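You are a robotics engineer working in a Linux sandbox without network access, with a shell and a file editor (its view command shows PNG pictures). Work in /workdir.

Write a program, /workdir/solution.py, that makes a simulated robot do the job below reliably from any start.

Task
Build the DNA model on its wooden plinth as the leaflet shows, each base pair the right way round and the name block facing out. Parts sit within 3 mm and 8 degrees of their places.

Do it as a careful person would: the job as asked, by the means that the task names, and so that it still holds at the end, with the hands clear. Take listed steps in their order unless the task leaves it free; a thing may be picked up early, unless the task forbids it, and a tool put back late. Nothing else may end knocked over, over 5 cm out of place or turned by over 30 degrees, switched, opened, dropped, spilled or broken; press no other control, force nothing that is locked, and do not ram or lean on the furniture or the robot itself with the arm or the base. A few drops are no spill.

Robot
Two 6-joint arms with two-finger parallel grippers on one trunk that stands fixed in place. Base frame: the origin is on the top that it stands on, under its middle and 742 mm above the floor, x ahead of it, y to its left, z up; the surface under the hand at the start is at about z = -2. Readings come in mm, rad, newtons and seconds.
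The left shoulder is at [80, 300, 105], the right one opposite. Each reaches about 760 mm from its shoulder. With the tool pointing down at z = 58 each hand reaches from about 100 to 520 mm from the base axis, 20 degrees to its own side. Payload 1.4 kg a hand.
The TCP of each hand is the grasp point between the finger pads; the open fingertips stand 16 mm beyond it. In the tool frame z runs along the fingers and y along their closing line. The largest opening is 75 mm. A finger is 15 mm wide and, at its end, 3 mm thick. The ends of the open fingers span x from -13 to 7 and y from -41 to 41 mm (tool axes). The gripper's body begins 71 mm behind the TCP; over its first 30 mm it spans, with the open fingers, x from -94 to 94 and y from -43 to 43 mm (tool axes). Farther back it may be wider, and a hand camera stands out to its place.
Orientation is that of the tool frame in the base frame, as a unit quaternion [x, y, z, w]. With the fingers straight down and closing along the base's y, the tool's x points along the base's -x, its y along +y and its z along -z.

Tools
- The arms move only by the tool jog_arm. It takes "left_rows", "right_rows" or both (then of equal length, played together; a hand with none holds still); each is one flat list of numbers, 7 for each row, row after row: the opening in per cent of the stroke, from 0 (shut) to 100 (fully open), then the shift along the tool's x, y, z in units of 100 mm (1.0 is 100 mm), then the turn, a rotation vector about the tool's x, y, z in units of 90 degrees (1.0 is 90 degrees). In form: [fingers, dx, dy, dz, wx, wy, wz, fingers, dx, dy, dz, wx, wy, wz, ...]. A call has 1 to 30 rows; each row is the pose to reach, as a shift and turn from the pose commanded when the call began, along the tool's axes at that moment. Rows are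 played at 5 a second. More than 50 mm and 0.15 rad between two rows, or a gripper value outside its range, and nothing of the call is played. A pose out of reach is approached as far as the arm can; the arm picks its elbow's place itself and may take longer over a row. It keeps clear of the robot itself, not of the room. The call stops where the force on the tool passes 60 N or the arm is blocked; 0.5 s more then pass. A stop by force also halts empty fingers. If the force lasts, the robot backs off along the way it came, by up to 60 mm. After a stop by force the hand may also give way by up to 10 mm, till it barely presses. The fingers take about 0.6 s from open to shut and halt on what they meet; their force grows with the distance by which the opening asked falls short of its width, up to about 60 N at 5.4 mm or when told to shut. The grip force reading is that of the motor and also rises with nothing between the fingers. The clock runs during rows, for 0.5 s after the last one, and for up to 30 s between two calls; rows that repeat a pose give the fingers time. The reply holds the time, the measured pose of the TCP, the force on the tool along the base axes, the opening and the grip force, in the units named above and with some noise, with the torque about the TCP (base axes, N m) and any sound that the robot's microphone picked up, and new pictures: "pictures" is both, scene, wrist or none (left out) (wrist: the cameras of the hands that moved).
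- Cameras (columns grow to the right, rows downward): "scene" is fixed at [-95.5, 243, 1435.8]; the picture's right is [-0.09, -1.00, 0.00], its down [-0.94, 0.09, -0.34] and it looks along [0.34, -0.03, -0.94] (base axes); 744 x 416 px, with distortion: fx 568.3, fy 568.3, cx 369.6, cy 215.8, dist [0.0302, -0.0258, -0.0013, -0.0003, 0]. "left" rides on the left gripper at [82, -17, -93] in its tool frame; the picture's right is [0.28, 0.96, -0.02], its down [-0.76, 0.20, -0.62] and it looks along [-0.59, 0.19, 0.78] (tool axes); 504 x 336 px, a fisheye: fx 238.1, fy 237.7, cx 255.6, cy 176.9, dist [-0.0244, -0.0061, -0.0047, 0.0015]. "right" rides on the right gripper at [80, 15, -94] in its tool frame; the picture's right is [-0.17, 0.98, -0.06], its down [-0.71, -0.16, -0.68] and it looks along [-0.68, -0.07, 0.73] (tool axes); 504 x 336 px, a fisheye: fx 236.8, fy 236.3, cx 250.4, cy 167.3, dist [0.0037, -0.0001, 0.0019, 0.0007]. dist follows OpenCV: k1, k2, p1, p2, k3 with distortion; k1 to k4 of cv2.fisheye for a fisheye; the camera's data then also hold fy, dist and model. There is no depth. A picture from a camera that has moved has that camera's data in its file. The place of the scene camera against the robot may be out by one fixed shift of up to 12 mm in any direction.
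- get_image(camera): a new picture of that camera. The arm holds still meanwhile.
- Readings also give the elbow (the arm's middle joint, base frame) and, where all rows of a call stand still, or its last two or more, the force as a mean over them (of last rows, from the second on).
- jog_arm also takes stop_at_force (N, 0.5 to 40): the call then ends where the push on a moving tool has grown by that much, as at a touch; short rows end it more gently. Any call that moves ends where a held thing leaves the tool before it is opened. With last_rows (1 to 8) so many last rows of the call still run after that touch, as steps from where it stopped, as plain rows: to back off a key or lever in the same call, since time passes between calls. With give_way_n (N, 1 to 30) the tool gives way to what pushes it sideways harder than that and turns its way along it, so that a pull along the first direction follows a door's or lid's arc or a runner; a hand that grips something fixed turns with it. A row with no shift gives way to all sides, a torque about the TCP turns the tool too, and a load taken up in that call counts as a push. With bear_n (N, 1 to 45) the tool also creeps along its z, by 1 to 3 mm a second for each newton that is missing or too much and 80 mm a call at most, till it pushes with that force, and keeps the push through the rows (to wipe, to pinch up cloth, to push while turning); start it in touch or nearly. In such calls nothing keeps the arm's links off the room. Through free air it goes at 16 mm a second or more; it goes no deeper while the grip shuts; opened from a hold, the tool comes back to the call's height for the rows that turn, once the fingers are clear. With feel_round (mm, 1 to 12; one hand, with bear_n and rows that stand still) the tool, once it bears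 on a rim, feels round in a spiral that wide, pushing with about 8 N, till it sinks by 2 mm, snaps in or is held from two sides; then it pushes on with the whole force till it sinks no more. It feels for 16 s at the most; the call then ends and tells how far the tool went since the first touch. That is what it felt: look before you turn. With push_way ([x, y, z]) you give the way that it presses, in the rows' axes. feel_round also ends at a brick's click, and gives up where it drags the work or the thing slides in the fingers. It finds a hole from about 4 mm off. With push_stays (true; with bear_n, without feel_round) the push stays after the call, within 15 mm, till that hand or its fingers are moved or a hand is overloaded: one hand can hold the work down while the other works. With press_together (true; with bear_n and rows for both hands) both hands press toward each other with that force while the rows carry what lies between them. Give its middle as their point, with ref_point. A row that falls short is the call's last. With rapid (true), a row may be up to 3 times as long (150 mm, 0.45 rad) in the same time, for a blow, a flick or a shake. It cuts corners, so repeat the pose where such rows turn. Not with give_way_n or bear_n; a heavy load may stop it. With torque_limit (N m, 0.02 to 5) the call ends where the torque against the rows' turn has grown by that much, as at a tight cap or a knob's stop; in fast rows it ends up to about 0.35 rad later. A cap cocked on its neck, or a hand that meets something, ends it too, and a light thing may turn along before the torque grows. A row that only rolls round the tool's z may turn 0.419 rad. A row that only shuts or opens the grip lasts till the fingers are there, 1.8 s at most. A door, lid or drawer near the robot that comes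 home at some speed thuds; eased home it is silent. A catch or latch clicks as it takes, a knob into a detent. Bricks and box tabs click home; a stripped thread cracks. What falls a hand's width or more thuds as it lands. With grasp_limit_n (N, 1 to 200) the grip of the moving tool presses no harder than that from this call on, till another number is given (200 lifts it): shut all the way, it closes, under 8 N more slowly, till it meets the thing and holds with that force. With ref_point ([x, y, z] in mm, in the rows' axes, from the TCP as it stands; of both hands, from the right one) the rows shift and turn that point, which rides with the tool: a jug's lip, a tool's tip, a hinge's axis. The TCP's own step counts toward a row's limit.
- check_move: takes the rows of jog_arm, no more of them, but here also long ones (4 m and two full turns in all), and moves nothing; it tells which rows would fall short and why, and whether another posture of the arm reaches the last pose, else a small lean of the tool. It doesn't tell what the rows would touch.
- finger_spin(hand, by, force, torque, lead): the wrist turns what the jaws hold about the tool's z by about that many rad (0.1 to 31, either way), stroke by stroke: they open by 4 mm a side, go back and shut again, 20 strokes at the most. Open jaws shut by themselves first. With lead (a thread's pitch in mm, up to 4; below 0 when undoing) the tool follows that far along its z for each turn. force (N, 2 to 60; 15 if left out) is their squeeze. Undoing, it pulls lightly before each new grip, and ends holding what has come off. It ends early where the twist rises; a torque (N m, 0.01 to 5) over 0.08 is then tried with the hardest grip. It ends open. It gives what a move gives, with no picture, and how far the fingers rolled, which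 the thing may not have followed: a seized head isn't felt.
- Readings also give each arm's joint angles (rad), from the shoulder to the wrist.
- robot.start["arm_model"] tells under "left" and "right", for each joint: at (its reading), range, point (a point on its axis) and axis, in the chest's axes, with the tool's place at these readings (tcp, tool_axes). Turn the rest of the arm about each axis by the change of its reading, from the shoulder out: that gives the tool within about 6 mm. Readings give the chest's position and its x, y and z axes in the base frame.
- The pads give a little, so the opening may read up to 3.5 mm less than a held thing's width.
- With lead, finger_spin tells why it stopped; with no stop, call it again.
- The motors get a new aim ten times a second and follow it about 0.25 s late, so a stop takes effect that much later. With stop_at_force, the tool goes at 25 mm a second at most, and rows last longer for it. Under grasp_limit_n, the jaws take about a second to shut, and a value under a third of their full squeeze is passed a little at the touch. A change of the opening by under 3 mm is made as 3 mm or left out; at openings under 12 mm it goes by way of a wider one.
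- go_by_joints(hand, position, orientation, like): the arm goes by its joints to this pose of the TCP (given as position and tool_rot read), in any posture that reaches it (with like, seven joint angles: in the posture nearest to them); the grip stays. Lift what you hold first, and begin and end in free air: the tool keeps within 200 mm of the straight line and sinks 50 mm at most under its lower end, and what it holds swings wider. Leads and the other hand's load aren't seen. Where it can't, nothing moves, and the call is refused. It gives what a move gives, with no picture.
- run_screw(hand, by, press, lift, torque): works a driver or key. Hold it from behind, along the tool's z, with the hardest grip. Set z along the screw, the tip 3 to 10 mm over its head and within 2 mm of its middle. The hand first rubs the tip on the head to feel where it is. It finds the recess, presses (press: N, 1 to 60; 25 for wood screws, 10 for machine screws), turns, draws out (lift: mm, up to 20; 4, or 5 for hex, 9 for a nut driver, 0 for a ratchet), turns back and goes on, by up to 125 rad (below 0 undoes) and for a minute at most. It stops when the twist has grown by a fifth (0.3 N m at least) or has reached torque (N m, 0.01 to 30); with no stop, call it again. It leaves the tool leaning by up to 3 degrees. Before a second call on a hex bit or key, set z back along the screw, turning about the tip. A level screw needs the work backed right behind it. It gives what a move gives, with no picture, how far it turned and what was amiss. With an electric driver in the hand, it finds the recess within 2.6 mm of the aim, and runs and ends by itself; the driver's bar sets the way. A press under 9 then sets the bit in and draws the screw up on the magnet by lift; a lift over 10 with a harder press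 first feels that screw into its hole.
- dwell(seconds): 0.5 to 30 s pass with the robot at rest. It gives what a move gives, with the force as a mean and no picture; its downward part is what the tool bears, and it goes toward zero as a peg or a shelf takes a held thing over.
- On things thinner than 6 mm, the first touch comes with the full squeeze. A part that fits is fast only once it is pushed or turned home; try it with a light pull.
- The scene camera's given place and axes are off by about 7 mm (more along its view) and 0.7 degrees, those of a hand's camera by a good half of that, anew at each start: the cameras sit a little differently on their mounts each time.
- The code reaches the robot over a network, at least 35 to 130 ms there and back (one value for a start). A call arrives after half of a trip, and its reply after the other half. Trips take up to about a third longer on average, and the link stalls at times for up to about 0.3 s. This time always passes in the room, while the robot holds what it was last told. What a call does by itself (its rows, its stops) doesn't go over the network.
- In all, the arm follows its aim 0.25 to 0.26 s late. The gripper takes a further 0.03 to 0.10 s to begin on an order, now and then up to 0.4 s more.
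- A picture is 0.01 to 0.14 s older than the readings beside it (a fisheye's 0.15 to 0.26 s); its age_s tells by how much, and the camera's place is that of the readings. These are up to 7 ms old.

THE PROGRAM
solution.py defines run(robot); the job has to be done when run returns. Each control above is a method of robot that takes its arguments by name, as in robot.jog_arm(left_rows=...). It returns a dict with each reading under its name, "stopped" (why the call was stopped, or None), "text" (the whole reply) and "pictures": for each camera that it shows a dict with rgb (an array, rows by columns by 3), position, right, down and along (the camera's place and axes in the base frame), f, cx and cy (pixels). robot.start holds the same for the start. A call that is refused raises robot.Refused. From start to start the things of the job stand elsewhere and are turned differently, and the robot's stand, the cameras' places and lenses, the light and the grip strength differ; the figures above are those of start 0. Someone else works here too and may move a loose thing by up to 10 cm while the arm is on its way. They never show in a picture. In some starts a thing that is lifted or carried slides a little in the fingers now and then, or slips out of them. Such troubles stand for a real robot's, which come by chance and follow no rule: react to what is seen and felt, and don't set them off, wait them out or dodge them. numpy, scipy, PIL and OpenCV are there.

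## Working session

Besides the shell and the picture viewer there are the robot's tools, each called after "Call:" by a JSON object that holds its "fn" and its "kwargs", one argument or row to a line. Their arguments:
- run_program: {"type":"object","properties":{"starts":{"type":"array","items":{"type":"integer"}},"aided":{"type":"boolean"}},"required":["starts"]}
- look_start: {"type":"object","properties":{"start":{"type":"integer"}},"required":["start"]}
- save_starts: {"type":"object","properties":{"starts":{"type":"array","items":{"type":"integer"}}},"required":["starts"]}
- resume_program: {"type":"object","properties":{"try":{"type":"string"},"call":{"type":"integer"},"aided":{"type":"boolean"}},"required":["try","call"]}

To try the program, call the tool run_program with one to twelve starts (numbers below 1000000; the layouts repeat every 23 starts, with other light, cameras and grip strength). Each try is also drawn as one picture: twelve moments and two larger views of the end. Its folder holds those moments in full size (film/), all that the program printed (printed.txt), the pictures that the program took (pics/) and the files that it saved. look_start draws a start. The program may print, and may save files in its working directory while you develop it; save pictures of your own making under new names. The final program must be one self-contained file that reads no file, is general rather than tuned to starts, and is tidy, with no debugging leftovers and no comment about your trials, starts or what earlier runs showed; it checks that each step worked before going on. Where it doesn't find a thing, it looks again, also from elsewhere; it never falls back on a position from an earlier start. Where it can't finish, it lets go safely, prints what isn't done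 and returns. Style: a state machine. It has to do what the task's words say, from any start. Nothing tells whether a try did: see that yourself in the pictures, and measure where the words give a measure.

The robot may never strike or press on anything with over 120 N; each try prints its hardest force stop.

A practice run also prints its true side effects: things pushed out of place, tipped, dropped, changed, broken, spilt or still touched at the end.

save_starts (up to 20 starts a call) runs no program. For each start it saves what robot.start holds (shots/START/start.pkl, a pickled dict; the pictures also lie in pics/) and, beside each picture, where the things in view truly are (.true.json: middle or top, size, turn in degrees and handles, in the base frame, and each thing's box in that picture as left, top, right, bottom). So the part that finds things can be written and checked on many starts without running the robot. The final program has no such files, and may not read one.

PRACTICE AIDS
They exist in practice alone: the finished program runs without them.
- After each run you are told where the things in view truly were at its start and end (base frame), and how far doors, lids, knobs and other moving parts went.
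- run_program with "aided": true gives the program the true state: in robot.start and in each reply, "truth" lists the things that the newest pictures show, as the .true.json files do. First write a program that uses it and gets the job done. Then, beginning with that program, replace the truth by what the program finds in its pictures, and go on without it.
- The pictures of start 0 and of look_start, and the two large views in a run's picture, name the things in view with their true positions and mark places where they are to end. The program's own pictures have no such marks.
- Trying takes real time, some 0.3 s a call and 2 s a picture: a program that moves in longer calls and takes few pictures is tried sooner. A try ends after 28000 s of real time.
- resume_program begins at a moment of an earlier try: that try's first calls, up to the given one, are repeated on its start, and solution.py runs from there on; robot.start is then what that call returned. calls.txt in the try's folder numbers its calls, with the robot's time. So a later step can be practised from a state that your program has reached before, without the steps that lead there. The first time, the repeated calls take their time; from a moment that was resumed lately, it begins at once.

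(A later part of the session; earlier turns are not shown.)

```bash
cd /workdir && grep -H " opened " runs/048*/trace.txt | awk '{a=$(NF-1); if(a<0)a=-a; if(a>1.8)print}' | cut -c10-90; for f in runs/048*/trace.txt; do grep -B3 -A4 "opened .* -\?[4-6]\.[0-9]* True" $f | cut -c1-125; done; echo; grep -B12 -A3 "does not come to hang" runs/048_start302/trace.txt | cut -c1-125; echo; grep -B3 "not where it was" runs/048_start303/trace.txt | cut -c1-110; grep -B3 "second look" runs/048_start304/trace.txt | cut -c1-125
```

```text
start300/trace.txt:  [162] opened G-C pair -3.91 True 
start300/trace.txt:  [256] opened A-T pair 3.32 True 
start300/trace.txt:  [281] opened A-T pair -2.76 True 
start300/trace.txt:  [323] opened G-C pair 3.53 True 
start301/trace.txt:  [160] opened G-C pair 6.50 True 
start302/trace.txt:  [215] opened G-C pair 4.51 True 
start302/trace.txt:  [217] opened G-C pair -2.54 True 
start303/trace.txt:  [156] opened G-C pair 4.67 True 
start303/trace.txt:  [234] opened A-T pair 3.55 True 
start303/trace.txt:  [322] opened G-C pair -4.08 True 
start304/trace.txt:  [105] opened G-C pair -4.75 True 
start304/trace.txt:  [173] opened rung -2.61 True 
start304/trace.txt:  [306] opened G-C pair -4.96 True 
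start305/trace.txt:  [206] opened rung 2.55 True 
start305/trace.txt:  [223] opened A-T pair -3.59 True 
start306/trace.txt:  [129] opened rung 2.06 True 
start306/trace.txt:  [224] opened A-T pair -4.36 True 
start306/trace.txt:  [226] opened A-T pair 3.20 True 
start306/trace.txt:  [250] opened A-T pair 4.95 True 
start307/trace.txt:  [157] opened G-C pair -4.78 True 
start307/trace.txt:  [159] opened G-C pair 3.76 True 
start308/trace.txt:  [288] opened A-T pair -4.98 True 
start308/trace.txt:  [290] opened A-T pair 2.92 True 
start309/trace.txt:  [217] opened A-T pair -2.04 True 
start5016/trace.txt:  [85] opened A-T pair -3.28 True 
start5016/trace.txt:  [114] opened G-C pair -4.01 True 
start5016/trace.txt:  [167] opened G-C pair 3.55 True 
start5016/trace.txt:  [193] opened A-T pair -4.89 True 
start5016/trace.txt:  [195] opened A-T pair 2.33 True 
start5016/trace.txt:  [253] opened A-T pair -2.11 True 
start5016/trace.txt:  [267] opened A-T pair -5.55 True 
start5016/trace.txt:  [281] opened rung -3.57 True 
start5016/trace.txt:  [313] opened G-C pair -5.19 True 
start5016/trace.txt:  [315] opened G-C pair 3.55 True 
start5058/trace.txt:  [65] opened A-T pair -4.48 True 
start5058/trace.txt:  [169] opened G-C pair 5.91 True 
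start5058/trace.txt:  [171] opened G-C pair 3.10 True 
  [157] insert 5.54 [ 0.18 -0.23  6.11] [-0.24 -0.07 -0.07] F [ 0.6 -0.7 -0.3] q 0.66/167 0.86/72
  [158] insert -0.89 [-0.   -0.39  0.41] [-0.24 -0.07 -0.07] F [0.7 0.1 1. ] q 0.66/167 0.86/72
  [159] insert -3.00 [ 0.29 -0.31  0.66] [-0.14 -0.14 -0.07] F [0.4 0.  3.1] q 0.70/125 0.65/94
  [160] opened G-C pair 6.50 True 
  [162] LOSE A-T pair [ 486. -365.   -6.] 70 
  [162] ADD A-T pair [ 475. -361.   -6.] 0.02 
  [162] opened G-C pair -1.53 True 
  [163] LOSE A-T pair [ 474. -361.   -7.] 1 
  [212] insert 7.13 [ 1.64 -0.86  7.82] [0.29 0.   0.24] F [-0.3  0.1  0.3] q 0.99/142 0.96/101
  [213] insert 0.82 [ 1.31 -0.22  2.02] [0.28 0.   0.24] F [-0.5 -0.2  1.3] q 0.99/142 0.96/101
  [214] insert -3.00 [-0.   -0.46  0.67] [0.31 0.65 0.07] F [0.4 0.5 1.4] q 0.86/101 0.84/91
  [215] opened G-C pair 4.51 True 
  [217] slid G-C pair 0.12 0.86 [ 1.98  2.11 -0.59] [-0.75  1.14  0.13] 
  [217] opened G-C pair -2.54 True 
  [218] released [ 0.18 -0.46  0.36] [-0.51  0.28 -0.35] [-0.45 -0.41] F [ 0.1 -1.  -0.9] q 0.98/125 0.91/104
  [218] direct cost 3.88 ideal 0.24 
  [154] insert 4.40 [ 0.06 -0.78  3.99] [0.05 0.03 0.15] F [1.1 0.1 0.3] q 0.82/174 0.81/93
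  [155] insert -3.00 [-0.4   0.01  0.15] [-0.03 -0.46  0.17] F [0.4 0.6 0.2] q 0.82/140 0.84/93
  [156] slid G-C pair 0.27 0.81 [-0.59  4.21  0.26] [-2.8  -1.15 -0.36] 
  [156] opened G-C pair 4.67 True 
  [158] opened G-C pair -0.67 True 
  [159] slid G-C pair 0.39 1.00 [ 0.74 -3.58 -0.51] [ 2.15  0.78 -0.25] 
  [159] released [-0.41  0.41  0.41] [-1.07 -0.3  -0.43] [0.24 0.81] F [-0.7 -1.3 -0.2] q 1.00/158 0.86/114
  [159] direct cost 4.89 ideal 0.11 
--
  [320] insert 4.80 [0.09 0.16 3.37] [0.11 0.07 0.07] F [0.2 0.9 1.6] q 0.87/175 0.91/103
  [321] insert -3.00 [ 0.28 -0.24  0.52] [-0.2   0.58 -0.06] F [1.2 0.  0.8] q 0.84/139 0.84/91
  [322] slid G-C pair 0.14 0.77 [0.88 4.32 1.5 ] [-2.31  0.7  -0.3 ] 
  [322] opened G-C pair -4.08 True 
  [323] released [0.71 1.28 0.82] [-0.96  0.26 -0.39] [-1.33  0.74] F [ 0.3  0.6 -0.5] q 0.88/162 0.48/111!
  [323] relay cost 1.97 direct inf ideal 0.33 
[323] t=680 MOVE right cap [ 461. -419.   -8.] -> [ 400. -420.] w 27.7 lean -5
  [325] approach [ 0.12  2.12 38.03] F [0.  1.1 0.9] q 1.00/69 -!
  [103] insert -1.39 [-0.63  0.21  0.4 ] [-0.22  0.41  0.36] F [-0.1 -0.3  0.9] q 0.92/149 0.85/70
  [104] insert -3.00 [-0.05  0.42  0.08] [-0.06  0.17  0.15] F [-0.1  0.2  1.4] q 0.93/133 0.96/84
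  [105] slid G-C pair 0.22 0.78 [-1.22 -4.94  1.64] [ 4.53 -0.67 -0.25] 
  [105] opened G-C pair -4.75 True 
  [107] opened G-C pair -0.73 True 
  [108] slid G-C pair 0.27 0.99 [ 0.65  3.31 -0.5 ] [-6.06  1.26  0.44] 
  [108] released [0.02 0.43 0.73] [-1.3   0.48  0.12] [-0.41  0.55] F [ 0.4 -0.2  0.2] q 0.99/134 0.91/115
  [108] direct cost 1.73 ideal 0.03 
--
  [304] insert 4.55 [0.9  0.13 4.27] [ 0.24 -0.   -0.21] F [0.  0.4 1.1] q 0.88/141 0.92/111
  [305] insert -2.73 [ 0.68 -0.03  0.01] [ 0.42 -0.42 -0.24] F [ 0.6 -0.3  2. ] q 0.88/127 0.87/86
  [306] slid G-C pair 0.24 0.81 [ 0.5  -4.78  1.19] [ 3.72 -0.9   0.1 ] 
  [306] opened G-C pair -4.96 True 
  [308] opened G-C pair -0.12 True 
  [309] released [ 1.2  -1.15 -0.12] [ 1.98 -0.2   0.53] [1.17 1.32] F [-0.3 -0.4 -0.2] q 0.92/155 0.65/117
  [309] relay cost 1.72 direct inf ideal 0.38 
[309] t=664 MOVE right cap [ 228. -416.   -6.] -> [ 300. -560.] w 27.6 lean 0
  [222] insert -0.98 [ 0.22 -0.99  0.15] [-0.48 -0.54 -0.44] F [-1.5 -0.6 -0.8] q 0.90/154 0.93/59
  [223] insert -3.00 [ 0.82 -0.28  0.4 ] [-0.49 -0.78  0.11] F [0.9 0.  0.7] q 0.94/108 0.97/88
  [224] slid A-T pair 0.28 0.86 [0.73 4.04 0.95] [ 0.99  0.07 -0.04] 
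  [224] opened A-T pair -4.36 True 
  [226] slid A-T pair 0.29 0.94 [-0.39 -3.01  0.1 ] [-0.01 -0.8  -0.2 ] 
  [226] opened A-T pair 3.20 True 
  [227] released [ 0.79 -0.14  1.12] [ 0.82 -0.29 -0.23] [-0.92 -0.  ] F [ 0.   0.3 -1.5] q 0.98/142 0.98/127
  [227] direct cost 4.31 ideal 0.18 
--
[241] t=509 MOVE right A-T pair [ 414. -535.   -8.] -> [ 360. -460.] w 22.0 lean -5
  [243] approach [ 0.55  1.49 35.97] F [-2.1  1.1 -0.9] q 0.90/180 -!
  [244] approach [-1.02 -0.72  0.02] F [0.2 0.  2.1] q 0.82/186 -!
  [250] opened A-T pair 4.95 True 
  [252] opened A-T pair -1.53 True 
  [253] direct cost 5.84 ideal 3.18 
[253] t=533 MOVE right A-T pair [ 359. -459.   -8.] -> base pair 8 w 22.0 lean 30
  [255] approach [ 2.24 -0.28 34.53] F [-2.3  3.  -0.7] q 0.84/149 -!
  [155] insert -0.87 [ 0.29  0.2  -0.27] [0.09 0.02 0.23] F [0.1 0.7 0.4] q 0.94/172 0.86/99
  [156] insert -3.00 [ 0.14  0.36 -0.09] [ 0.21 -0.23 -0.06] F [ 0.8 -0.5  0.6] q 0.86/131 0.87/110
  [157] slid G-C pair 0.35 0.88 [ 0.15 -3.86  0.97] [ 3.69 -0.98  0.23] 
  [157] opened G-C pair -4.78 True 
  [159] slid G-C pair 0.42 0.96 [ 0.41  3.57 -2.37] [-3.11 -0.18 -1.09] 
  [159] opened G-C pair 3.76 True 
  [160] released [ 0.27  0.   -0.55] [ 0.38 -0.77 -0.51] [-0.03  0.13] F [ 0.3  0.3 -1.7] q 0.98/135 0.95/135
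  [160] direct cost 1.64 ideal 0.05 
  [286] insert 5.57 [-0.51 -0.26  4.18] [0.06 0.1  0.09] F [ 1.6 -1.3 -0.1] q 0.92/175 0.84/89
  [287] insert -2.82 [-0.19  0.06 -0.05] [-0.15  0.57 -0.12] F [ 0.9 -0.5  4. ] q 0.87/120 0.76/113
  [288] slid A-T pair 0.23 0.63 [0.   3.7  0.56] [-0.67 -0.1  -0.25] 
  [288] opened A-T pair -4.98 True 
  [290] slid A-T pair 0.39 0.89 [-0.57 -2.92 -0.92] [ 1.98  0.24 -0.03] 
  [290] opened A-T pair 2.92 True 
  [291] released [-0.12  0.6   0.28] [ 0.72  0.05 -0.13] [ 0.61 -0.5 ] F [ 0.1  0.6 -0.1] q 0.88/128 0.83/137
  [291] direct cost 4.28 ideal 0.33 
  [112] insert -0.45 [-0.3   0.37 -0.01] [0.01 0.04 0.23] F [ 0.4 -0.3  1.4] q 0.92/179 0.95/94
  [113] insert -3.00 [-0.25  0.48  0.18] [ 0.08 -0.25  0.1 ] F [ 0.2 -0.3  2.8] q 0.91/145 0.90/105
  [114] slid G-C pair 0.12 0.77 [-0.09 -4.31  3.04] [10.49 -5.2  -0.24] 
  [114] opened G-C pair -4.01 True 
  [115] slid G-C pair 0.21 1.00 [ 0.97  2.33 -2.95] [-9.74  4.99  0.21] 
  [115] released [-0.25  0.32  0.39] [ 0.74 -0.26  0.26] [-0.71 -0.1 ] F [ 0.   0.  -0.6] q 1.00/157 0.99/126
  [115] direct cost 2.12 ideal 0.01 
[115] t=252 MOVE right rung [ 534. -210.   -6.] -> rung 4 w 15.4 lean -20
--
  [191] insert -2.00 [-0.52  0.    0.47] [0.22 0.04 0.09] F [1.4 0.4 1.6] q 0.85/174 0.92/71
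  [192] insert -3.00 [-0.3  -0.15  0.34] [ 0.29 -0.05  0.18] F [ 0.3 -0.4  3.2] q 0.90/144 0.88/90
  [193] slid A-T pair 0.30 0.86 [ 0.02 -3.96  0.73] [ 1.03 -0.48 -0.16] 
  [193] opened A-T pair -4.89 True 
  [195] slid A-T pair 0.33 0.88 [-0.07  3.62 -0.4 ] [-1.24  0.73 -0.34] 
  [195] opened A-T pair 2.33 True 
  [196] released [-0.38 -0.62  0.67] [-0.35 -0.09 -0.44] [-0.66 -1.05] F [-0.3  0.7  0.3] q 0.96/174 0.96/125
  [196] direct cost 5.44 ideal 0.14 
--
  [267] LOSE cap [ 541. -444.   -7.] 53 
  [267] ADD cap [ 546. -447.   -6.] 0.01 
  [267] slid A-T pair 0.31 0.81 [-1.34  3.15 -1.08] [-1.13  1.82 -0.38] 
  [267] opened A-T pair -5.55 True 
  [269] opened A-T pair -1.01 True 
  [270] LOSE G-C pair [ 454. -499.   -6.] 2 
  [270] ADD G-C pair [ 451. -494.   -6.] 0.04 
  [270] LOSE cap [ 548. -450.   -6.] 2 
--
  [311] insert -1.34 [ 0.49  0.56 -0.47] [-0.12 -0.38  0.31] F [0.8 0.6 1. ] q 0.92/170 0.85/100
  [312] insert -3.00 [ 0.33  0.33 -0.12] [-0.   -0.68  0.03] F [0.5 0.4 3.3] q 0.87/136 0.80/102
  [313] slid G-C pair 0.24 0.70 [ 1.1  -5.32  0.42] [ 2.94 -0.35 -2.12] 
  [313] opened G-C pair -5.19 True 
  [315] slid G-C pair 0.28 0.86 [-1.32  4.2   0.12] [-2.08  0.02 -0.09] 
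  [315] opened G-C pair 3.55 True 
  [316] LOSE cap [ 542. -444.   -6.] 15 
  [316] ADD cap [ 545. -443.   -7.] 0.01 
  [61] align [-0.51  0.13 22.32] [ 0.2  -0.12 -0.02] F [-0.2 -0.6  0.1] q 0.96/179 0.92/99
  [63] insert 5.17 [ 0.97 -0.16  3.78] [-0.45  0.17  0.05] F [-0.6  1.  -0.1] q 0.96/179 0.92/99
  [64] insert -3.00 [0.39 0.15 0.17] [-0.16 -0.12  0.25] F [1.  0.4 4.4] q 0.96/144 0.92/119
  [65] opened A-T pair -4.48 True 
  [67] opened A-T pair -0.11 True 
  [68] released [-0.26 -0.41  0.21] [ 0.19 -0.23 -0.11] [-0.34 -0.39] F [ 0.3 -0.1  0.1] q 0.99/150 0.93/145
  [68] direct cost 1.01 ideal 0.05 
[68] t=154 MOVE left rung [189. 348.  -7.] -> rung 2 w 10.6 lean 0
--
  [162] approach [-1.34 -3.12 37.6 ] F [-0.6 -0.2  0.8] q 0.97/189 -!
  [163] approach [ 0.57 -1.07 -0.4 ] F [ 2.1 -1.3  2.6] q 0.92/194 -!
  [167] ADD plinth [305. 189.  -7.] 0.15 
  [169] opened G-C pair 5.91 True 
  [171] opened G-C pair 3.10 True 
  [172] ADD plinth [305. 190.  -6.] 0.20 
  [172] direct cost 2.55 ideal 1.16 
[172] t=366 MOVE left G-C pair [378. 418.  -6.] -> base pair 5 w 22.9 lean -5

  [22] approach [-1.11  0.69  0.14] F [-0.9  0.8 -0.4] q 0.82/172 -!
  [24] refuge [320. -20.] 0.00 0.00 
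  [31] lettering 1.00 0.01 0.01 1.00 [-88.48 114.19 148.73] 
  [35] lettering -1.00 0.59 0.15 1.00 [  89.25 -182.33  135.85] 
  [35] direct cost 2.17 ideal 0.75 
[35] t=99 MOVE right name block [320. -19.  -8.] -> name block w 15.4 lean 0
  [39] approach [-2.48 -1.21 35.25] F [-1.2 -1.8 -0.1] q 0.80/127 0.82/78
  [40] approach [ 0.32  0.82 -0.32] F [0.  0.7 0.5] q 0.96/91 0.12/34!
  [45] align [0.54 0.53 8.79] [-0.    0.18  0.01] F [-0.6  0.5  0.2] q 0.48/56 0.96/507
  [46] align [-0.79 -0.58  8.32] [ 0.15  0.16 -0.07] F [ 0.5 -0.6 -1. ] q 0.45/78 0.97/482
  [47] align [-0.27 -0.71  6.73] [-0.28  0.09  0.23] F [-0.3  0.1  0. ] q 0.43/84 0.97/503
  [48] align [ 0.74 -0.35  6.88] [-0.2  -0.07 -0.11] F [-0.6 -0.1 -0.5] q 0.33/72! 0.96/500
Setback: the name block does not come to hang over its seat
  [49] slid name block 0.72 0.82 [ 0.02  0.15 -0.32] [ 0.2  -0.33  0.03] 
  [49] refuge [320. -20.] 0.00 0.00 
  [51] slid name block 0.67 0.93 [-0.76 -0.21 -1.18] [ 0.39  0.74 -0.09] 

[250] t=531 MOVE right A-T pair [ 318. -399.   -8.] -> base pair 8 w 20.5 lean 20
  [254] approach [ 0.79 -1.34 34.18] F [ 0.7 -1.5  0.3] q 0.83/174 -!
  [255] LOSE A-T pair [ 318. -399.   -8.] 63 
Setback: the A-T pair is not where it was
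--
[288] t=609 MOVE right G-C pair [ 172. -334.   -8.] -> [ 340. -480.] w 20.5 lean 30
  [292] approach [ 0.9  -1.22 35.63] F [0.2 0.2 0.3] q 0.97/176 0.47/80!
  [293] LOSE G-C pair [ 172. -334.   -8.] 51 
Setback: the G-C pair is not where it was
--
[295] t=624 MOVE right G-C pair [ 171. -335.   -8.] -> [ 340. -480.] w 20.5 lean 30
  [297] approach [ 0.6   1.26 34.03] F [ 0.7  0.8 -0.9] q 0.95/182 0.44/82!
  [298] LOSE G-C pair [ 171. -335.   -8.] 2 
Setback: the G-C pair is not where it was
  [283] opened rung 0.48 True 
  [284] slid rung 0.22 0.88 [ 1.38 -1.62 -2.51] [ 0.41 -0.31 -0.09] 
  [284] released [ 0.99 -1.7  -2.54] [ 0.58 -0.12 -0.01] [-2.15 -0.55] F [ 1.3 -4.   1.5] q 0.88/291 0.13/143!
  [288] released [-0.3  -1.11 -0.87] [ 0.33  0.1  -0.22] second look F [-0.1 -1.4 -1.1] q 0.98/267 0.93/81
```

```bash
cd /workdir && ls && wc -l src/* && cat src/n_machine*
```

```text
dev
pics
runs
shots
solution.py
src
start0
view
   114 src/a_geometry.py
   154 src/b_solids.py
   117 src/c_kit.py
   240 src/d_view.py
    74 src/f_kinematics.py
   110 src/g_arm.py
   344 src/h_world.py
   357 src/i_look.py
   194 src/j_leaflet.py
   169 src/k_room.py
   302 src/l_plan.py
   207 src/m_skills.py
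   549 src/n_machine.py
  2931 total
# ---------------------------------------------------------------------------
# The state machine
# ---------------------------------------------------------------------------


class Builder:
    """Each state is a method that does one thing, checks it and returns the next state."""

    MOST_SETBACKS, MOST_SEARCHES, MOST_MOVES = 10, 14, 90
    # The first views of the table: each hand's bearing, radius, height and lean.
    SWEEP = ((35, 300, 200, 16), (-35, 300, 200, 16), (-50, 170, 160, 4), (0, 170, 160, 4), (50, 170, 160, 4))
    # The forces, in N, that are tried on the cap one after the other.
    PRESSES = (26, 35, 45, 53, 53)

    def __init__(self, robot):
        # A fit without a solution, or an empty choice of postures, counts as a setback too.
        self.troubles = (Setback, robot.Refused, ValueError, cv2.error)
        self.body = Body(robot)
        self.world = self.body.world
        self.planner = Planner(self.world)
        self.steps, self.move, self.no_block_at, self.model_in_doubt = [], None, [], False
        self.setbacks = self.searches = self.moves = self.presses = 0

    def run(self):
        state = self.survey
        while state:
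            try:
                state = state()
            except self.troubles as trouble:
                print("Setback:", trouble)
                DEBUG(traceback.format_exc()) if not isinstance(trouble, Setback) else 0
                self.setbacks += 1
                state = self.recover if self.setbacks <= self.MOST_SETBACKS + 4 else self.finish

    # -- Finding things ------------------------------------------------------

    def survey(self):
        """Both hands look over the table from high up, and from other bearings while the leaflet does not show."""
        body, world = self.body, self.world
        for hand in body.hands:
            hand.arm.get_in_step()
        for width in (1.0, 0.6, 0.3):
            for bearing, *view in self.SWEEP:
                ways = {hand: hand.arm.paced([hand.overview(width * bearing, *view)], 38) for hand in body.hands}
                body.perform({hand: [(posture, FULL_GAP) for posture in ways[hand]] for hand in ways}, look=True)
            *world.leaflet, score = find_leaflet(world, body.looks)
            if score > 0.45:
                break
        for look in body.looks:
            world.curiosity *= 1 - 0.7 * body.view_merits(look.hand, look.camera()[None], self.cells(), UP, 330)[0]
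        self.look_for_block(body.looks)
        return self.read_leaflet

    def read_leaflet(self):
        """Reads the strand off the leaflet's title, from more places as long as a letter is in doubt."""
        body, world, readings = self.body, self.world, 0.0
        for distance in (300, 260, 340, 260, 300):
            place, size = world.leaflet
            title = apply(place, on_leaflet(*np.mgrid[30:-181:-35, 270:301:30].reshape(2, -1)) * size)
            body.view(title, -(place @ turn(y=BOARD_LEAN))[:3, 0], np.ones(len(title)), distance)
            *world.leaflet, _ = find_leaflet(world, body.looks)
            reading = read_title(body.looks[-1], *world.leaflet)
            DEBUG("title", reading.argmax(1), reading.max(1), np.diff(np.sort(reading))[:, -1])
            readings = readings + reading * (reading.max(1).min() > 0.6)
            if np.diff(np.sort(readings))[:, -1].min() > 0.05:
                strand = "".join(list(LETTERS)[letter] for letter in readings.argmax(1))
                print("The leaflet's strand is %s." % strand)
                self.steps = leaflet_steps(strand)
                return self.choose
        raise Setback("the leaflet's title cannot be read")

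    def cells(self):
        return np.c_[self.world.cells, np.full(len(self.world.cells), self.world.floor)]

    def look_for_block(self, looks):
        world = self.world
        if BLOCK in world.fallen:
            looks, guesses = looks[-1:], fallen_block_guesses(world, looks[-1])
        else:
            guesses = [guess for guess in block_guesses(world, looks, 6)
                       if all(np.linalg.norm(guess[0][:2, 3] - place) > 8 for place in self.no_block_at)]
        place = find_block(world, looks, guesses)
        if place is not None:
            block = world.add(BLOCK, place, astray=BLOCK in world.fallen)
            doubt = spread(3, 3) if BLOCK in world.fallen else spread((2.5, 2.5, 0.1), (0.1, 0.1, 3))
            world.belief.forget(block, doubt)

    def missing(self):
        """The kinds of which fewer loose parts are known than the open steps need."""
        wanted = [PLINTH] + [step.kind for step in self.steps if not step.part]
        return [kind for kind in KINDS if len(self.world.loose(kind)) < wanted.count(kind)]

    def search(self):
        """One more look at the table, where a missing part is most likely."""
        self.searches += 1
        self.world.curiosity *= 1 - 0.7 * self.body.view(self.cells(), UP, self.world.curiosity, 330)
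        if BLOCK in self.missing():
            self.look_for_block(self.body.looks[-1 - min(self.searches, 3):])
        return self.choose

    def find_front(self):
        """Finds the name on the block, and takes the block's pose so that it stands upright on the -y side."""
        body, world = self.body, self.world
        block = world.handled = world.loose(BLOCK)[0]
        for _ in range(3):
            # Its long edges fit wherever it is along its length.
            world.belief.loosen(block, spread((6, 0, 0), 0))
            normals = np.outer((-1, 1), block.pose()[:3, 1])
            body.view(world.middle_of(block) + 8 * normals, normals, np.array([1, not block.turn_known]), 190)
            side, way = lettering(body.looks[-1], block) if body.sees(block) else (0, None)
            if way is not None:
                back_to_front = (way != 0) == (side > 0)
                # A blank side will do, unless the other one seemed blank too.
                block.turn_known = way != 0 or not (back_to_front and block.turn_known)
                if back_to_front:
                    block.put(block.parent, block.local @ turn(z=np.pi), spread((1, 1, 0.1), (0.1, 0.1, 1)))
                if way < 0:
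                    world.turn_over(block, turn(y=np.pi))
            if way or block not in world.parts:
                break
        if not block.turn_known:
            self.no_block_at.append(block.pose()[:2, 3])
            self.give_up_on(block)
        return self.choose

    def study(self):
        """A closer look at a part of which it is not yet sure how it lies."""
        part = self.world.handled
        part.studies += 1
        self.body.view_anew(part)
        self.confirm(part)
        return self.choose

    def confirm(self, part):
        """Makes sure that a part is where it is believed to be, if need be by looking from elsewhere."""
        for _ in range(2):
            if part in self.world.parts and not self.body.sees(part):
                self.body.view_anew(part)
        if not self.body.sees(part):
            self.give_up_on(part)

    def lose(self, part):
        self.searches = 0
        if part in self.world.parts:
            self.world.lose(part)

    def give_up_on(self, part):
        self.lose(part)
        raise Setback("the %s is not where it was" % part.kind.name)

    # -- Deciding ------------------------------------------------------------

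    def choose(self):
        """Decides on the next move toward the first open step of the leaflet."""
        world, planner, self.move = self.world, self.planner, None
        step = next((step for step in self.steps if not step.part), None)
        if self.setbacks > self.MOST_SETBACKS or self.moves > self.MOST_MOVES:
            return self.finish
        if step is None or self.model_in_doubt:
            return self.inspect
        parts, world.sought = world.loose(step.kind), set(self.missing())
        needed_now = not (parts and world.plinth)
        if world.sought and self.searches < (self.MOST_SEARCHES if needed_now else 3):
            return self.search
        if needed_now:
            print("The %s was not found." % (step.kind if world.plinth else PLINTH).name)
            return self.finish
        if step.kind is BLOCK and not parts[0].turn_known:
            return self.find_front
        if step.kind is CAP and not parts[0].top_known:
            world.handled = parts[0]
            return self.study
        for part in filter(world.is_astray, world.parts):
            world.handled = part
            if not part.studies:
                return self.study
            self.move = planner.rescue(part)
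            if self.move:
                return self.approach
        parts = [part for part in parts if not world.is_astray(part)]
        if not parts:
            raise Setback("no hand can get at the fallen %s" % step.kind.name)
        seated = [part for part in parts if part.parent is world.plinth]
        if step.snug and any(part.turn_known for part in seated):
            return self.bring_thumb
        hemmed = planner.hemmed_in()
        urgent = seated or [part for part in parts if part in hemmed]
        self.move = planner.supply(step, urgent) if urgent else None
        if step.under and step.under.under:
            for part in hemmed:
                self.move = self.move or (planner.clear_away(part) if part.relays < 2 else None)
        self.move = self.move or planner.supply(step, parts)
        for part in parts:
            self.move = self.move or planner.rescue(part)
        if not self.move:
            world.set_back_leaflet(max(parts, key=lambda part: part.sightings))
            raise Setback("no hand can bring %s to its place" % step.name)
        world.handled = self.move.part
        return self.approach if world.handled.top_known or world.handled.studies > 3 else self.study

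    # -- Taking a part -------------------------------------------------------

    def approach(self):
        """Brings the open jaws down around the part, by sight."""
        body, move = self.body, self.move
        hand, part = move.hand, move.part
        body.make_way_for(hand)
        self.moves += 1
        hover, low = hand.reach(np.array([shift(*PICK_HOVER * move.way) @ part.pose(), part.pose()]), move.grip)[0]
        if not body.set_out(hand, hover, move.width + JAW_PLAY, look=True, onward=[low]):
            hand.troubles.append(hand.bound_for)
            return self.choose
        for tolerance in (0.0, 2.0, 2.2, 2.5, 3.2):
            if not body.sees(part):
                self.give_up_on(part)
            off = (hand.jaws.pose() @ inverse(move.grip) - part.pose())[:3, 3]
            DEBUG("approach", off)
            short = off @ move.way
            if np.linalg.norm(off - short * move.way) < 1.4 * tolerance and abs(short) < tolerance:
                return self.grasp
            way = [shift(*share * short * move.way) @ part.pose() for share in (0.8, 0.1, 0.0)]
            body.glide(hand, way, move.grip, 6, look=True)
        raise Setback("the jaws do not get around the %s" % part.kind.name)

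    def holds(self):
        return abs(self.move.hand.arm.gap + 1 - self.move.width) < 3.5

    def grasp(self):
        """Shuts the jaws, checks the width between them and lifts."""
        move = self.move
        hand, part = move.hand, move.part
        tips = shift(z=14)
        miss = to_twist(inverse(hand.jaws.pose() @ tips) @ part.pose() @ move.grip @ tips)
        self.body.set_jaws(hand, 0.0)
        if not self.holds():
            if part.parent is self.world.table:
                # It may lie otherwise than it seemed.
                self.lose(part)
            raise Setback("the jaws did not shut on the %s" % part.kind.name)
        # The pads centre the part and square it with themselves.
        in_jaws = tips @ from_twist(miss * (1, 0, 1, 0, 1, 0)) @ inverse(move.squared @ tips)
        part.put(hand.jaws, in_jaws @ turn(z=move.twin_turn), spread(0.7, 0.7))
        rescued = move.step is None and move.spot is None
        self.body.rise(hand, PICK_HOVER, move.way, look=rescued)
        if rescued:
            return self.seek_refuge
        return self.carry if part.turn_known else self.find_slot

    def seek_refuge(self):
        """Picks a spot in the open for the held part, to start afresh with it from there."""
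        move = self.move
        self.check_load()
        move.step, move.spot, move.way = None, self.planner.refuge(move.hand, move.part), UP
        if move.part.kind is BLOCK:
            # Its name may not have shown where it lay.
            move.part.turn_known = False
        return self.carry

    def find_slot(self):
        """Shows the cap's underside to the other hand's camera, to learn how its slot lies."""
        hand, cap = self.move.hand, self.move.part
        for _ in range(4):
            self.body.present(hand, cap)
            yaw, match = slot_in(self.body.looks[-1], cap)
            DEBUG("slot", yaw / DEG, match)
            self.body.make_way_for(hand)
            if match > 0.6:
                cap.put(hand.jaws, cap.local @ turn(z=yaw), spread(0.7, 0.7))
                self.move.spot, cap.turn_known = self.move.spot @ turn(z=yaw), True
                return self.carry
        cap.top_known = False
        raise Setback("the slot in the cap does not show")

    # -- Putting it in its place ---------------------------------------------

    def goal(self):
        step = self.move.step
        return seat_of(self.world, step) @ shift(z=step.snug * self.world.size) if step else self.move.spot

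    def entry(self):
        return self.move.step.entry * self.world.size

    def offset(self):
        """The twist from the goal to the part."""
        off = to_twist(inverse(self.goal()) @ self.move.part.pose())
        off[5] = wrap(off[5], self.move.part.kind.fit_symmetry)
        return off

    def check_load(self):
        if not self.holds():
            raise Setback("the %s has slipped out of the fingers" % self.move.part.kind.name)

    def model(self):
        return [self.world.plinth] + [step.part for step in self.steps if step.part]

    def sees_seat(self):
        return any(map(self.body.sees, self.model()[-2:]))

    def steer(self, offsets, step, look=False, touching=False):
        """Takes the held part through poses relative to its goal."""
        if touching:
            self.world.jolt(1.0)
        self.body.glide(self.move.hand, [self.goal() @ T for T in offsets], inverse(self.move.part.local),
                        step, look, touching)

    def carry(self):
        """Takes the part over its goal, and checks that both are as expected."""
        body, move = self.body, self.move
        height = self.entry() + SEAT_HOVER if move.step else PICK_HOVER
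        for higher in (0, 10, 20):
            posture, lean = move.hand.reach(shift(z=height + higher) @ self.goal(), inverse(move.part.local))
            if lean == np.inf:
                raise Setback("the %s cannot be put down with this grip" % move.part.kind.name)
            body.travel(move.hand, posture, look=True)
            self.check_load()
            if np.linalg.norm((move.part.pose() - self.goal())[:2, 3]) > 12:
                continue
            if not move.step:
                return self.set_down
            if not self.sees_seat():
                self.world.belief.loosen(self.world.plinth, NUDGED)
            elif body.sees(move.part):
                return self.align
        self.model_in_doubt = not self.sees_seat()
        raise Setback("the %s and its place do not show as they should" % move.part.kind.name)

    def set_down(self):
        """Stands the part on the table, to be taken again."""
        body, world, move = self.body, self.world, self.move
        hand, part = move.hand, move.part
        if Room(world, hand).clearance(carried(move.spot[None], part.shape.beads(8) * world.size), 5)[0] < 5:
            raise Setback("the spot for the %s is no longer free" % part.kind.name)
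        body.glide(hand, [shift(z=z) @ move.spot for z in (6, 2, -1.5)], inverse(part.local), 5)
        if is_flat(inverse(world.table.pose()) @ move.spot):
            part.relays += 1
            part.put(world.table, shift(*part.pose()[:2, 3]) @ turn(z=yaw_of(part.pose())),
                     spread((1, 1, 0.1), (0.1, 0.1, 1.5)))
            self.let_go()
        else:
            # It settles as it will, and has to be found anew.
            body.set_jaws(hand, move.width + JAW_PLAY)
            self.lose(part)
            body.rise(hand, 2 * PICK_HOVER, unit(0.2 * UP - hand.jaws.pose()[:3, 2]), look=True)
        return self.choose

    def align(self):
        """Centres the part just above its seat, by sight."""
        tolerance = 0.5 if self.move.part.kind is BLOCK else 0.9
        for gap in (3.5, 2.5, 2.0, 2.0):
            self.steer([shift(z=self.entry() + gap)], 4, look=True)
            self.check_load()
            off = self.offset()
            DEBUG("align", off)
            miss = np.abs(off[[0, 1, 5]] / (1, 1, 1.2 * DEG)).max() if self.body.sees(self.move.part) else np.inf
            if miss < tolerance:
                break
        if miss > 5:
            raise Setback("the %s does not come to hang over its seat" % self.move.part.kind.name)
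        return self.insert

    def insert(self):
        """Lowers the part with a light push, and eases it about where it catches."""
        move = self.move
        # Every further attempt comes down a little differently.
        miss = from_twist(self.body.chance.normal(0, spread((0.4, 0.4, 0), (0, 0, 1))) * min(move.attempts, 2))
        move.attempts += 1
        if move.part.kind is CAP:
            # The cap's shadow on its seat would pass for a slide in the fingers.
            self.world.handled = None
        self.steer([miss @ shift(z=self.entry() + 1), miss @ shift(z=self.entry() - 4)], 1.5)
        catches = 0
        for _ in range(8):
            height = self.offset()[2]
            aim = max(height - 7, -3.0)
            self.steer([shift(z=aim)], 2, look=aim < -2, touching=True)
            DEBUG("insert", aim, self.offset())
            if self.offset()[2] < 1.3 and aim < -2:
                return self.release
            if self.offset()[2] > height - 2:
                catches += 1
                if catches > 2:
                    break
                angles = np.arange(10) * np.pi / 4
                circle = [shift(1.8 * catches * np.cos(a), 1.8 * catches * np.sin(a), aim + 2)
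                          @ turn(z=1.5 * catches * DEG * np.sin(1.5 * a)) for a in angles]
                self.steer(circle + [shift(z=aim + 2)], 4, look=True, touching=True)
        if move.step.snug or self.offset()[2] < 0.62 * self.entry():
            # What has entered its seat may drop home; a snug part may have bound, and would lift its seat.
            return self.release
        self.steer([shift(z=self.entry() + 8)], 3, look=True, touching=True)
        if move.attempts >= 4:
            raise Setback("%s does not go home" % move.step.name)
        return self.align

    def comes_free(self):
        """Opens the jaws, and tells whether the part stays behind rather than going along with a finger."""
        hand, part = self.move.hand, self.move.part
        # The pale block and the black cap hardly show in the fingers' shade.
        shows, held = part.kind not in (BLOCK, CAP), inverse(hand.jaws.pose()) @ part.pose()
        self.body.set_jaws(hand, self.move.width + JAW_PLAY, look=shows)
        aside = (inverse(hand.jaws.pose()) @ part.pose() - held)[1, 3]
        DEBUG("opened", part.kind.name, aside, self.body.sees(part)) if shows else 0
        return not shows or self.body.sees(part) and abs(aside) < JAW_PLAY / 3

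    def let_go(self):
        for retries in (2, 1, 0):
            if self.comes_free() or not retries:
                break
            self.body.set_jaws(self.move.hand, 0.0)
        self.body.rise(self.move.hand, PICK_HOVER - 6, look=True)
        self.confirm(self.move.part)

    def sits(self):
        off = self.offset()
        return np.abs(off[:3]).max() < 2.0 and np.linalg.norm(off[3:]) < 5 * DEG

    def release(self):
        """Lets go, and checks from above that the part sits in its place."""
        step, part, plinth = self.move.step, self.move.part, self.world.plinth
        part.put(plinth, inverse(plinth.pose()) @ self.goal(),
                 spread((0.7, 0.7, 0.5 + step.snug / 4), (0.4, 0.4, 1.2)))
        self.let_go()
        DEBUG("released", self.offset(), part.local[:2, 3])
        if step.snug:
            return self.bring_thumb
        if not self.sits():
            self.body.view_anew(part)
            DEBUG("released", self.offset(), "second look")
        if not self.sits():
            raise Setback("%s does not sit right" % step.name)
        return self.tick_off

    def bring_thumb(self):
        """Brings a level hand over the cap, to press it as a thumb would: that cannot buckle the helix."""
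        cap = next(cap for cap in self.world.loose(CAP) if cap.parent is self.world.plinth)
        move = self.move = self.planner.thumb(self.steps[-1], cap, max(self.PRESSES))
        self.body.make_way_for(move.hand)
        self.body.travel(move.hand, move.hand.reach(self.world.top_of(cap, PICK_HOVER), move.grip)[0], 0.0, look=True)
        return self.press

    def press(self):
        """Presses the cap, harder each time, and sees from the side how far it has gone."""
        body, world, move = self.body, self.world, self.move
        hand, cap = move.hand, move.part
        force = self.PRESSES[min(self.presses, len(self.PRESSES) - 1)] - 4
        body.glide(hand, [world.top_of(cap, 8)], move.grip, 5, look=True)
        body.glide(hand, [world.top_of(cap)], move.grip, 2)
        body.push(hand, (1, 2, 3, 4))
        off = (hand.jaws.pose() @ inverse(move.grip) - world.top_of(cap))[:3, 3]
        DEBUG("thumb on", off, hand.arm.force)
        bears = np.abs(off[:2]).max() < 4 and off[2] > -7
        body.push(hand, np.r_[np.linspace(2, force, 13), force, np.linspace(force, -4, 13)] if bears else (-2, -4))
        world.belief.loosen(cap, spread((0.3, 0.3, 3), 0.3))
        body.glide(hand, [world.top_of(cap, 20)], move.grip, 6, look=True)
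        height = to_twist(inverse(seat_of(world, move.step)) @ cap.pose())[2]
        DEBUG("insert", height)
        self.presses += bears
        last = self.presses >= len(self.PRESSES)
        if not body.sees(cap):
            self.confirm(cap)
            raise Setback("the cap's gap does not show")
        if not bears:
            raise Setback("the finger does not come to lie on the cap")
        if height < (2.6 if last else 1.3):
            return self.tick_off
        if height > move.step.snug + 1.5 and self.presses > 1:
            cap.turn_known, self.presses = False, 0
            raise Setback("the cap's slot does not take the peg")
        return self.finish if last else self.press

    def tick_off(self):
        self.move.step.part, self.move.part.built_in = self.move.part, True
        self.setbacks = self.searches = 0
        return self.choose

    # -- Setbacks and the end ------------------------------------------------

    def recover(self):
        """Gets the hand into free air; what it still holds is stood on the table to start afresh."""
        move, world = self.move, self.world
        if move is None:
            return self.search if self.steps else self.survey
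        hand, part = move.hand, move.part
        hand.troubles.append(hand.bound_for)
        if world.load_of(hand) and self.holds():
            self.body.rise(hand, 20, move.way, look=True)
            return self.seek_refuge
        if world.load_of(hand):
            if move.step and np.linalg.norm(self.offset()[:2]) < 4:
                # It slipped out right over its seat, and may have fallen into it.
                return self.release
            self.lose(part)
        self.move = None
        self.body.set_jaws(hand, move.width + JAW_PLAY)
        self.body.rise(hand, PICK_HOVER, move.way, look=True)
        return self.choose

    def inspect(self):
        """Looks at the model from two sides. Steps whose parts have come off it are open again."""
        body, world = self.body, self.world
        world.jolt(3.0 if self.model_in_doubt else 0.5)
        evidence = dict.fromkeys(self.model(), 0.0)
        around = about(2, np.arange(0, 360, 30) * DEG) @ unit(np.array([2, 0, 1]))
        points = np.repeat([world.top_of(part)[:3, 3] for part in evidence], len(around), axis=0)
        weights = np.ones(len(points))
        for _ in range(2):
            weights *= 1 - body.view(points, np.resize(around, points.shape), weights, 280)
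            for part in evidence:
                evidence[part] += body.looks[-1].evidence(part)
        DEBUG("inspect", np.round(list(evidence.values())).astype(int).tolist())
        self.model_in_doubt = max(evidence.values()) <= 0
        if self.model_in_doubt:
            raise Setback("the plinth is not where it was")
        for step in [step for step in reversed(self.steps) if step.part]:
            # The black cap does not show against a dark room, but it can only have gone with its seat.
            if evidence[step.part] > -10 or step.snug and evidence[step.under.part] > -10:
                break
            world.lose(step.part)
            step.part, self.presses = None, 0
        return self.finish if self.steps[-1].part else self.choose

    def faults(self):
        """What is not as the leaflet shows it."""
        if not self.steps:
            yield "the leaflet was not read, so nothing is built"
        for step in self.steps:
            if not step.part:
                yield "%s is not in" % step.name
                continue
            off = to_twist(inverse(sized(step.place, self.world.size)) @ step.part.local)
            mm, degrees = np.linalg.norm(off[:3]), np.linalg.norm(off[3:]) / DEG
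            DEBUG("final", step.name, off) if mm > 1.5 or degrees > 3 else 0
            if mm > 3 or degrees > 8:
                yield "%s sits %.1f mm and %.0f degrees off" % (step.name, mm, degrees)

    def finish(self):
        """Puts down what is still held, takes the hands clear and tells what is not done."""
        try:
            for hand in filter(self.world.load_of, self.body.hands):
                self.body.put_down_here(hand)
            self.body.make_way_for(None)
        except self.troubles as trouble:
            print("The hands stay where they are:", trouble)
        faults = list(self.faults())
        print("Not done: %s." % "; ".join(faults) if faults else "The model is built.")


def run(robot):
    Builder(robot).run()
```

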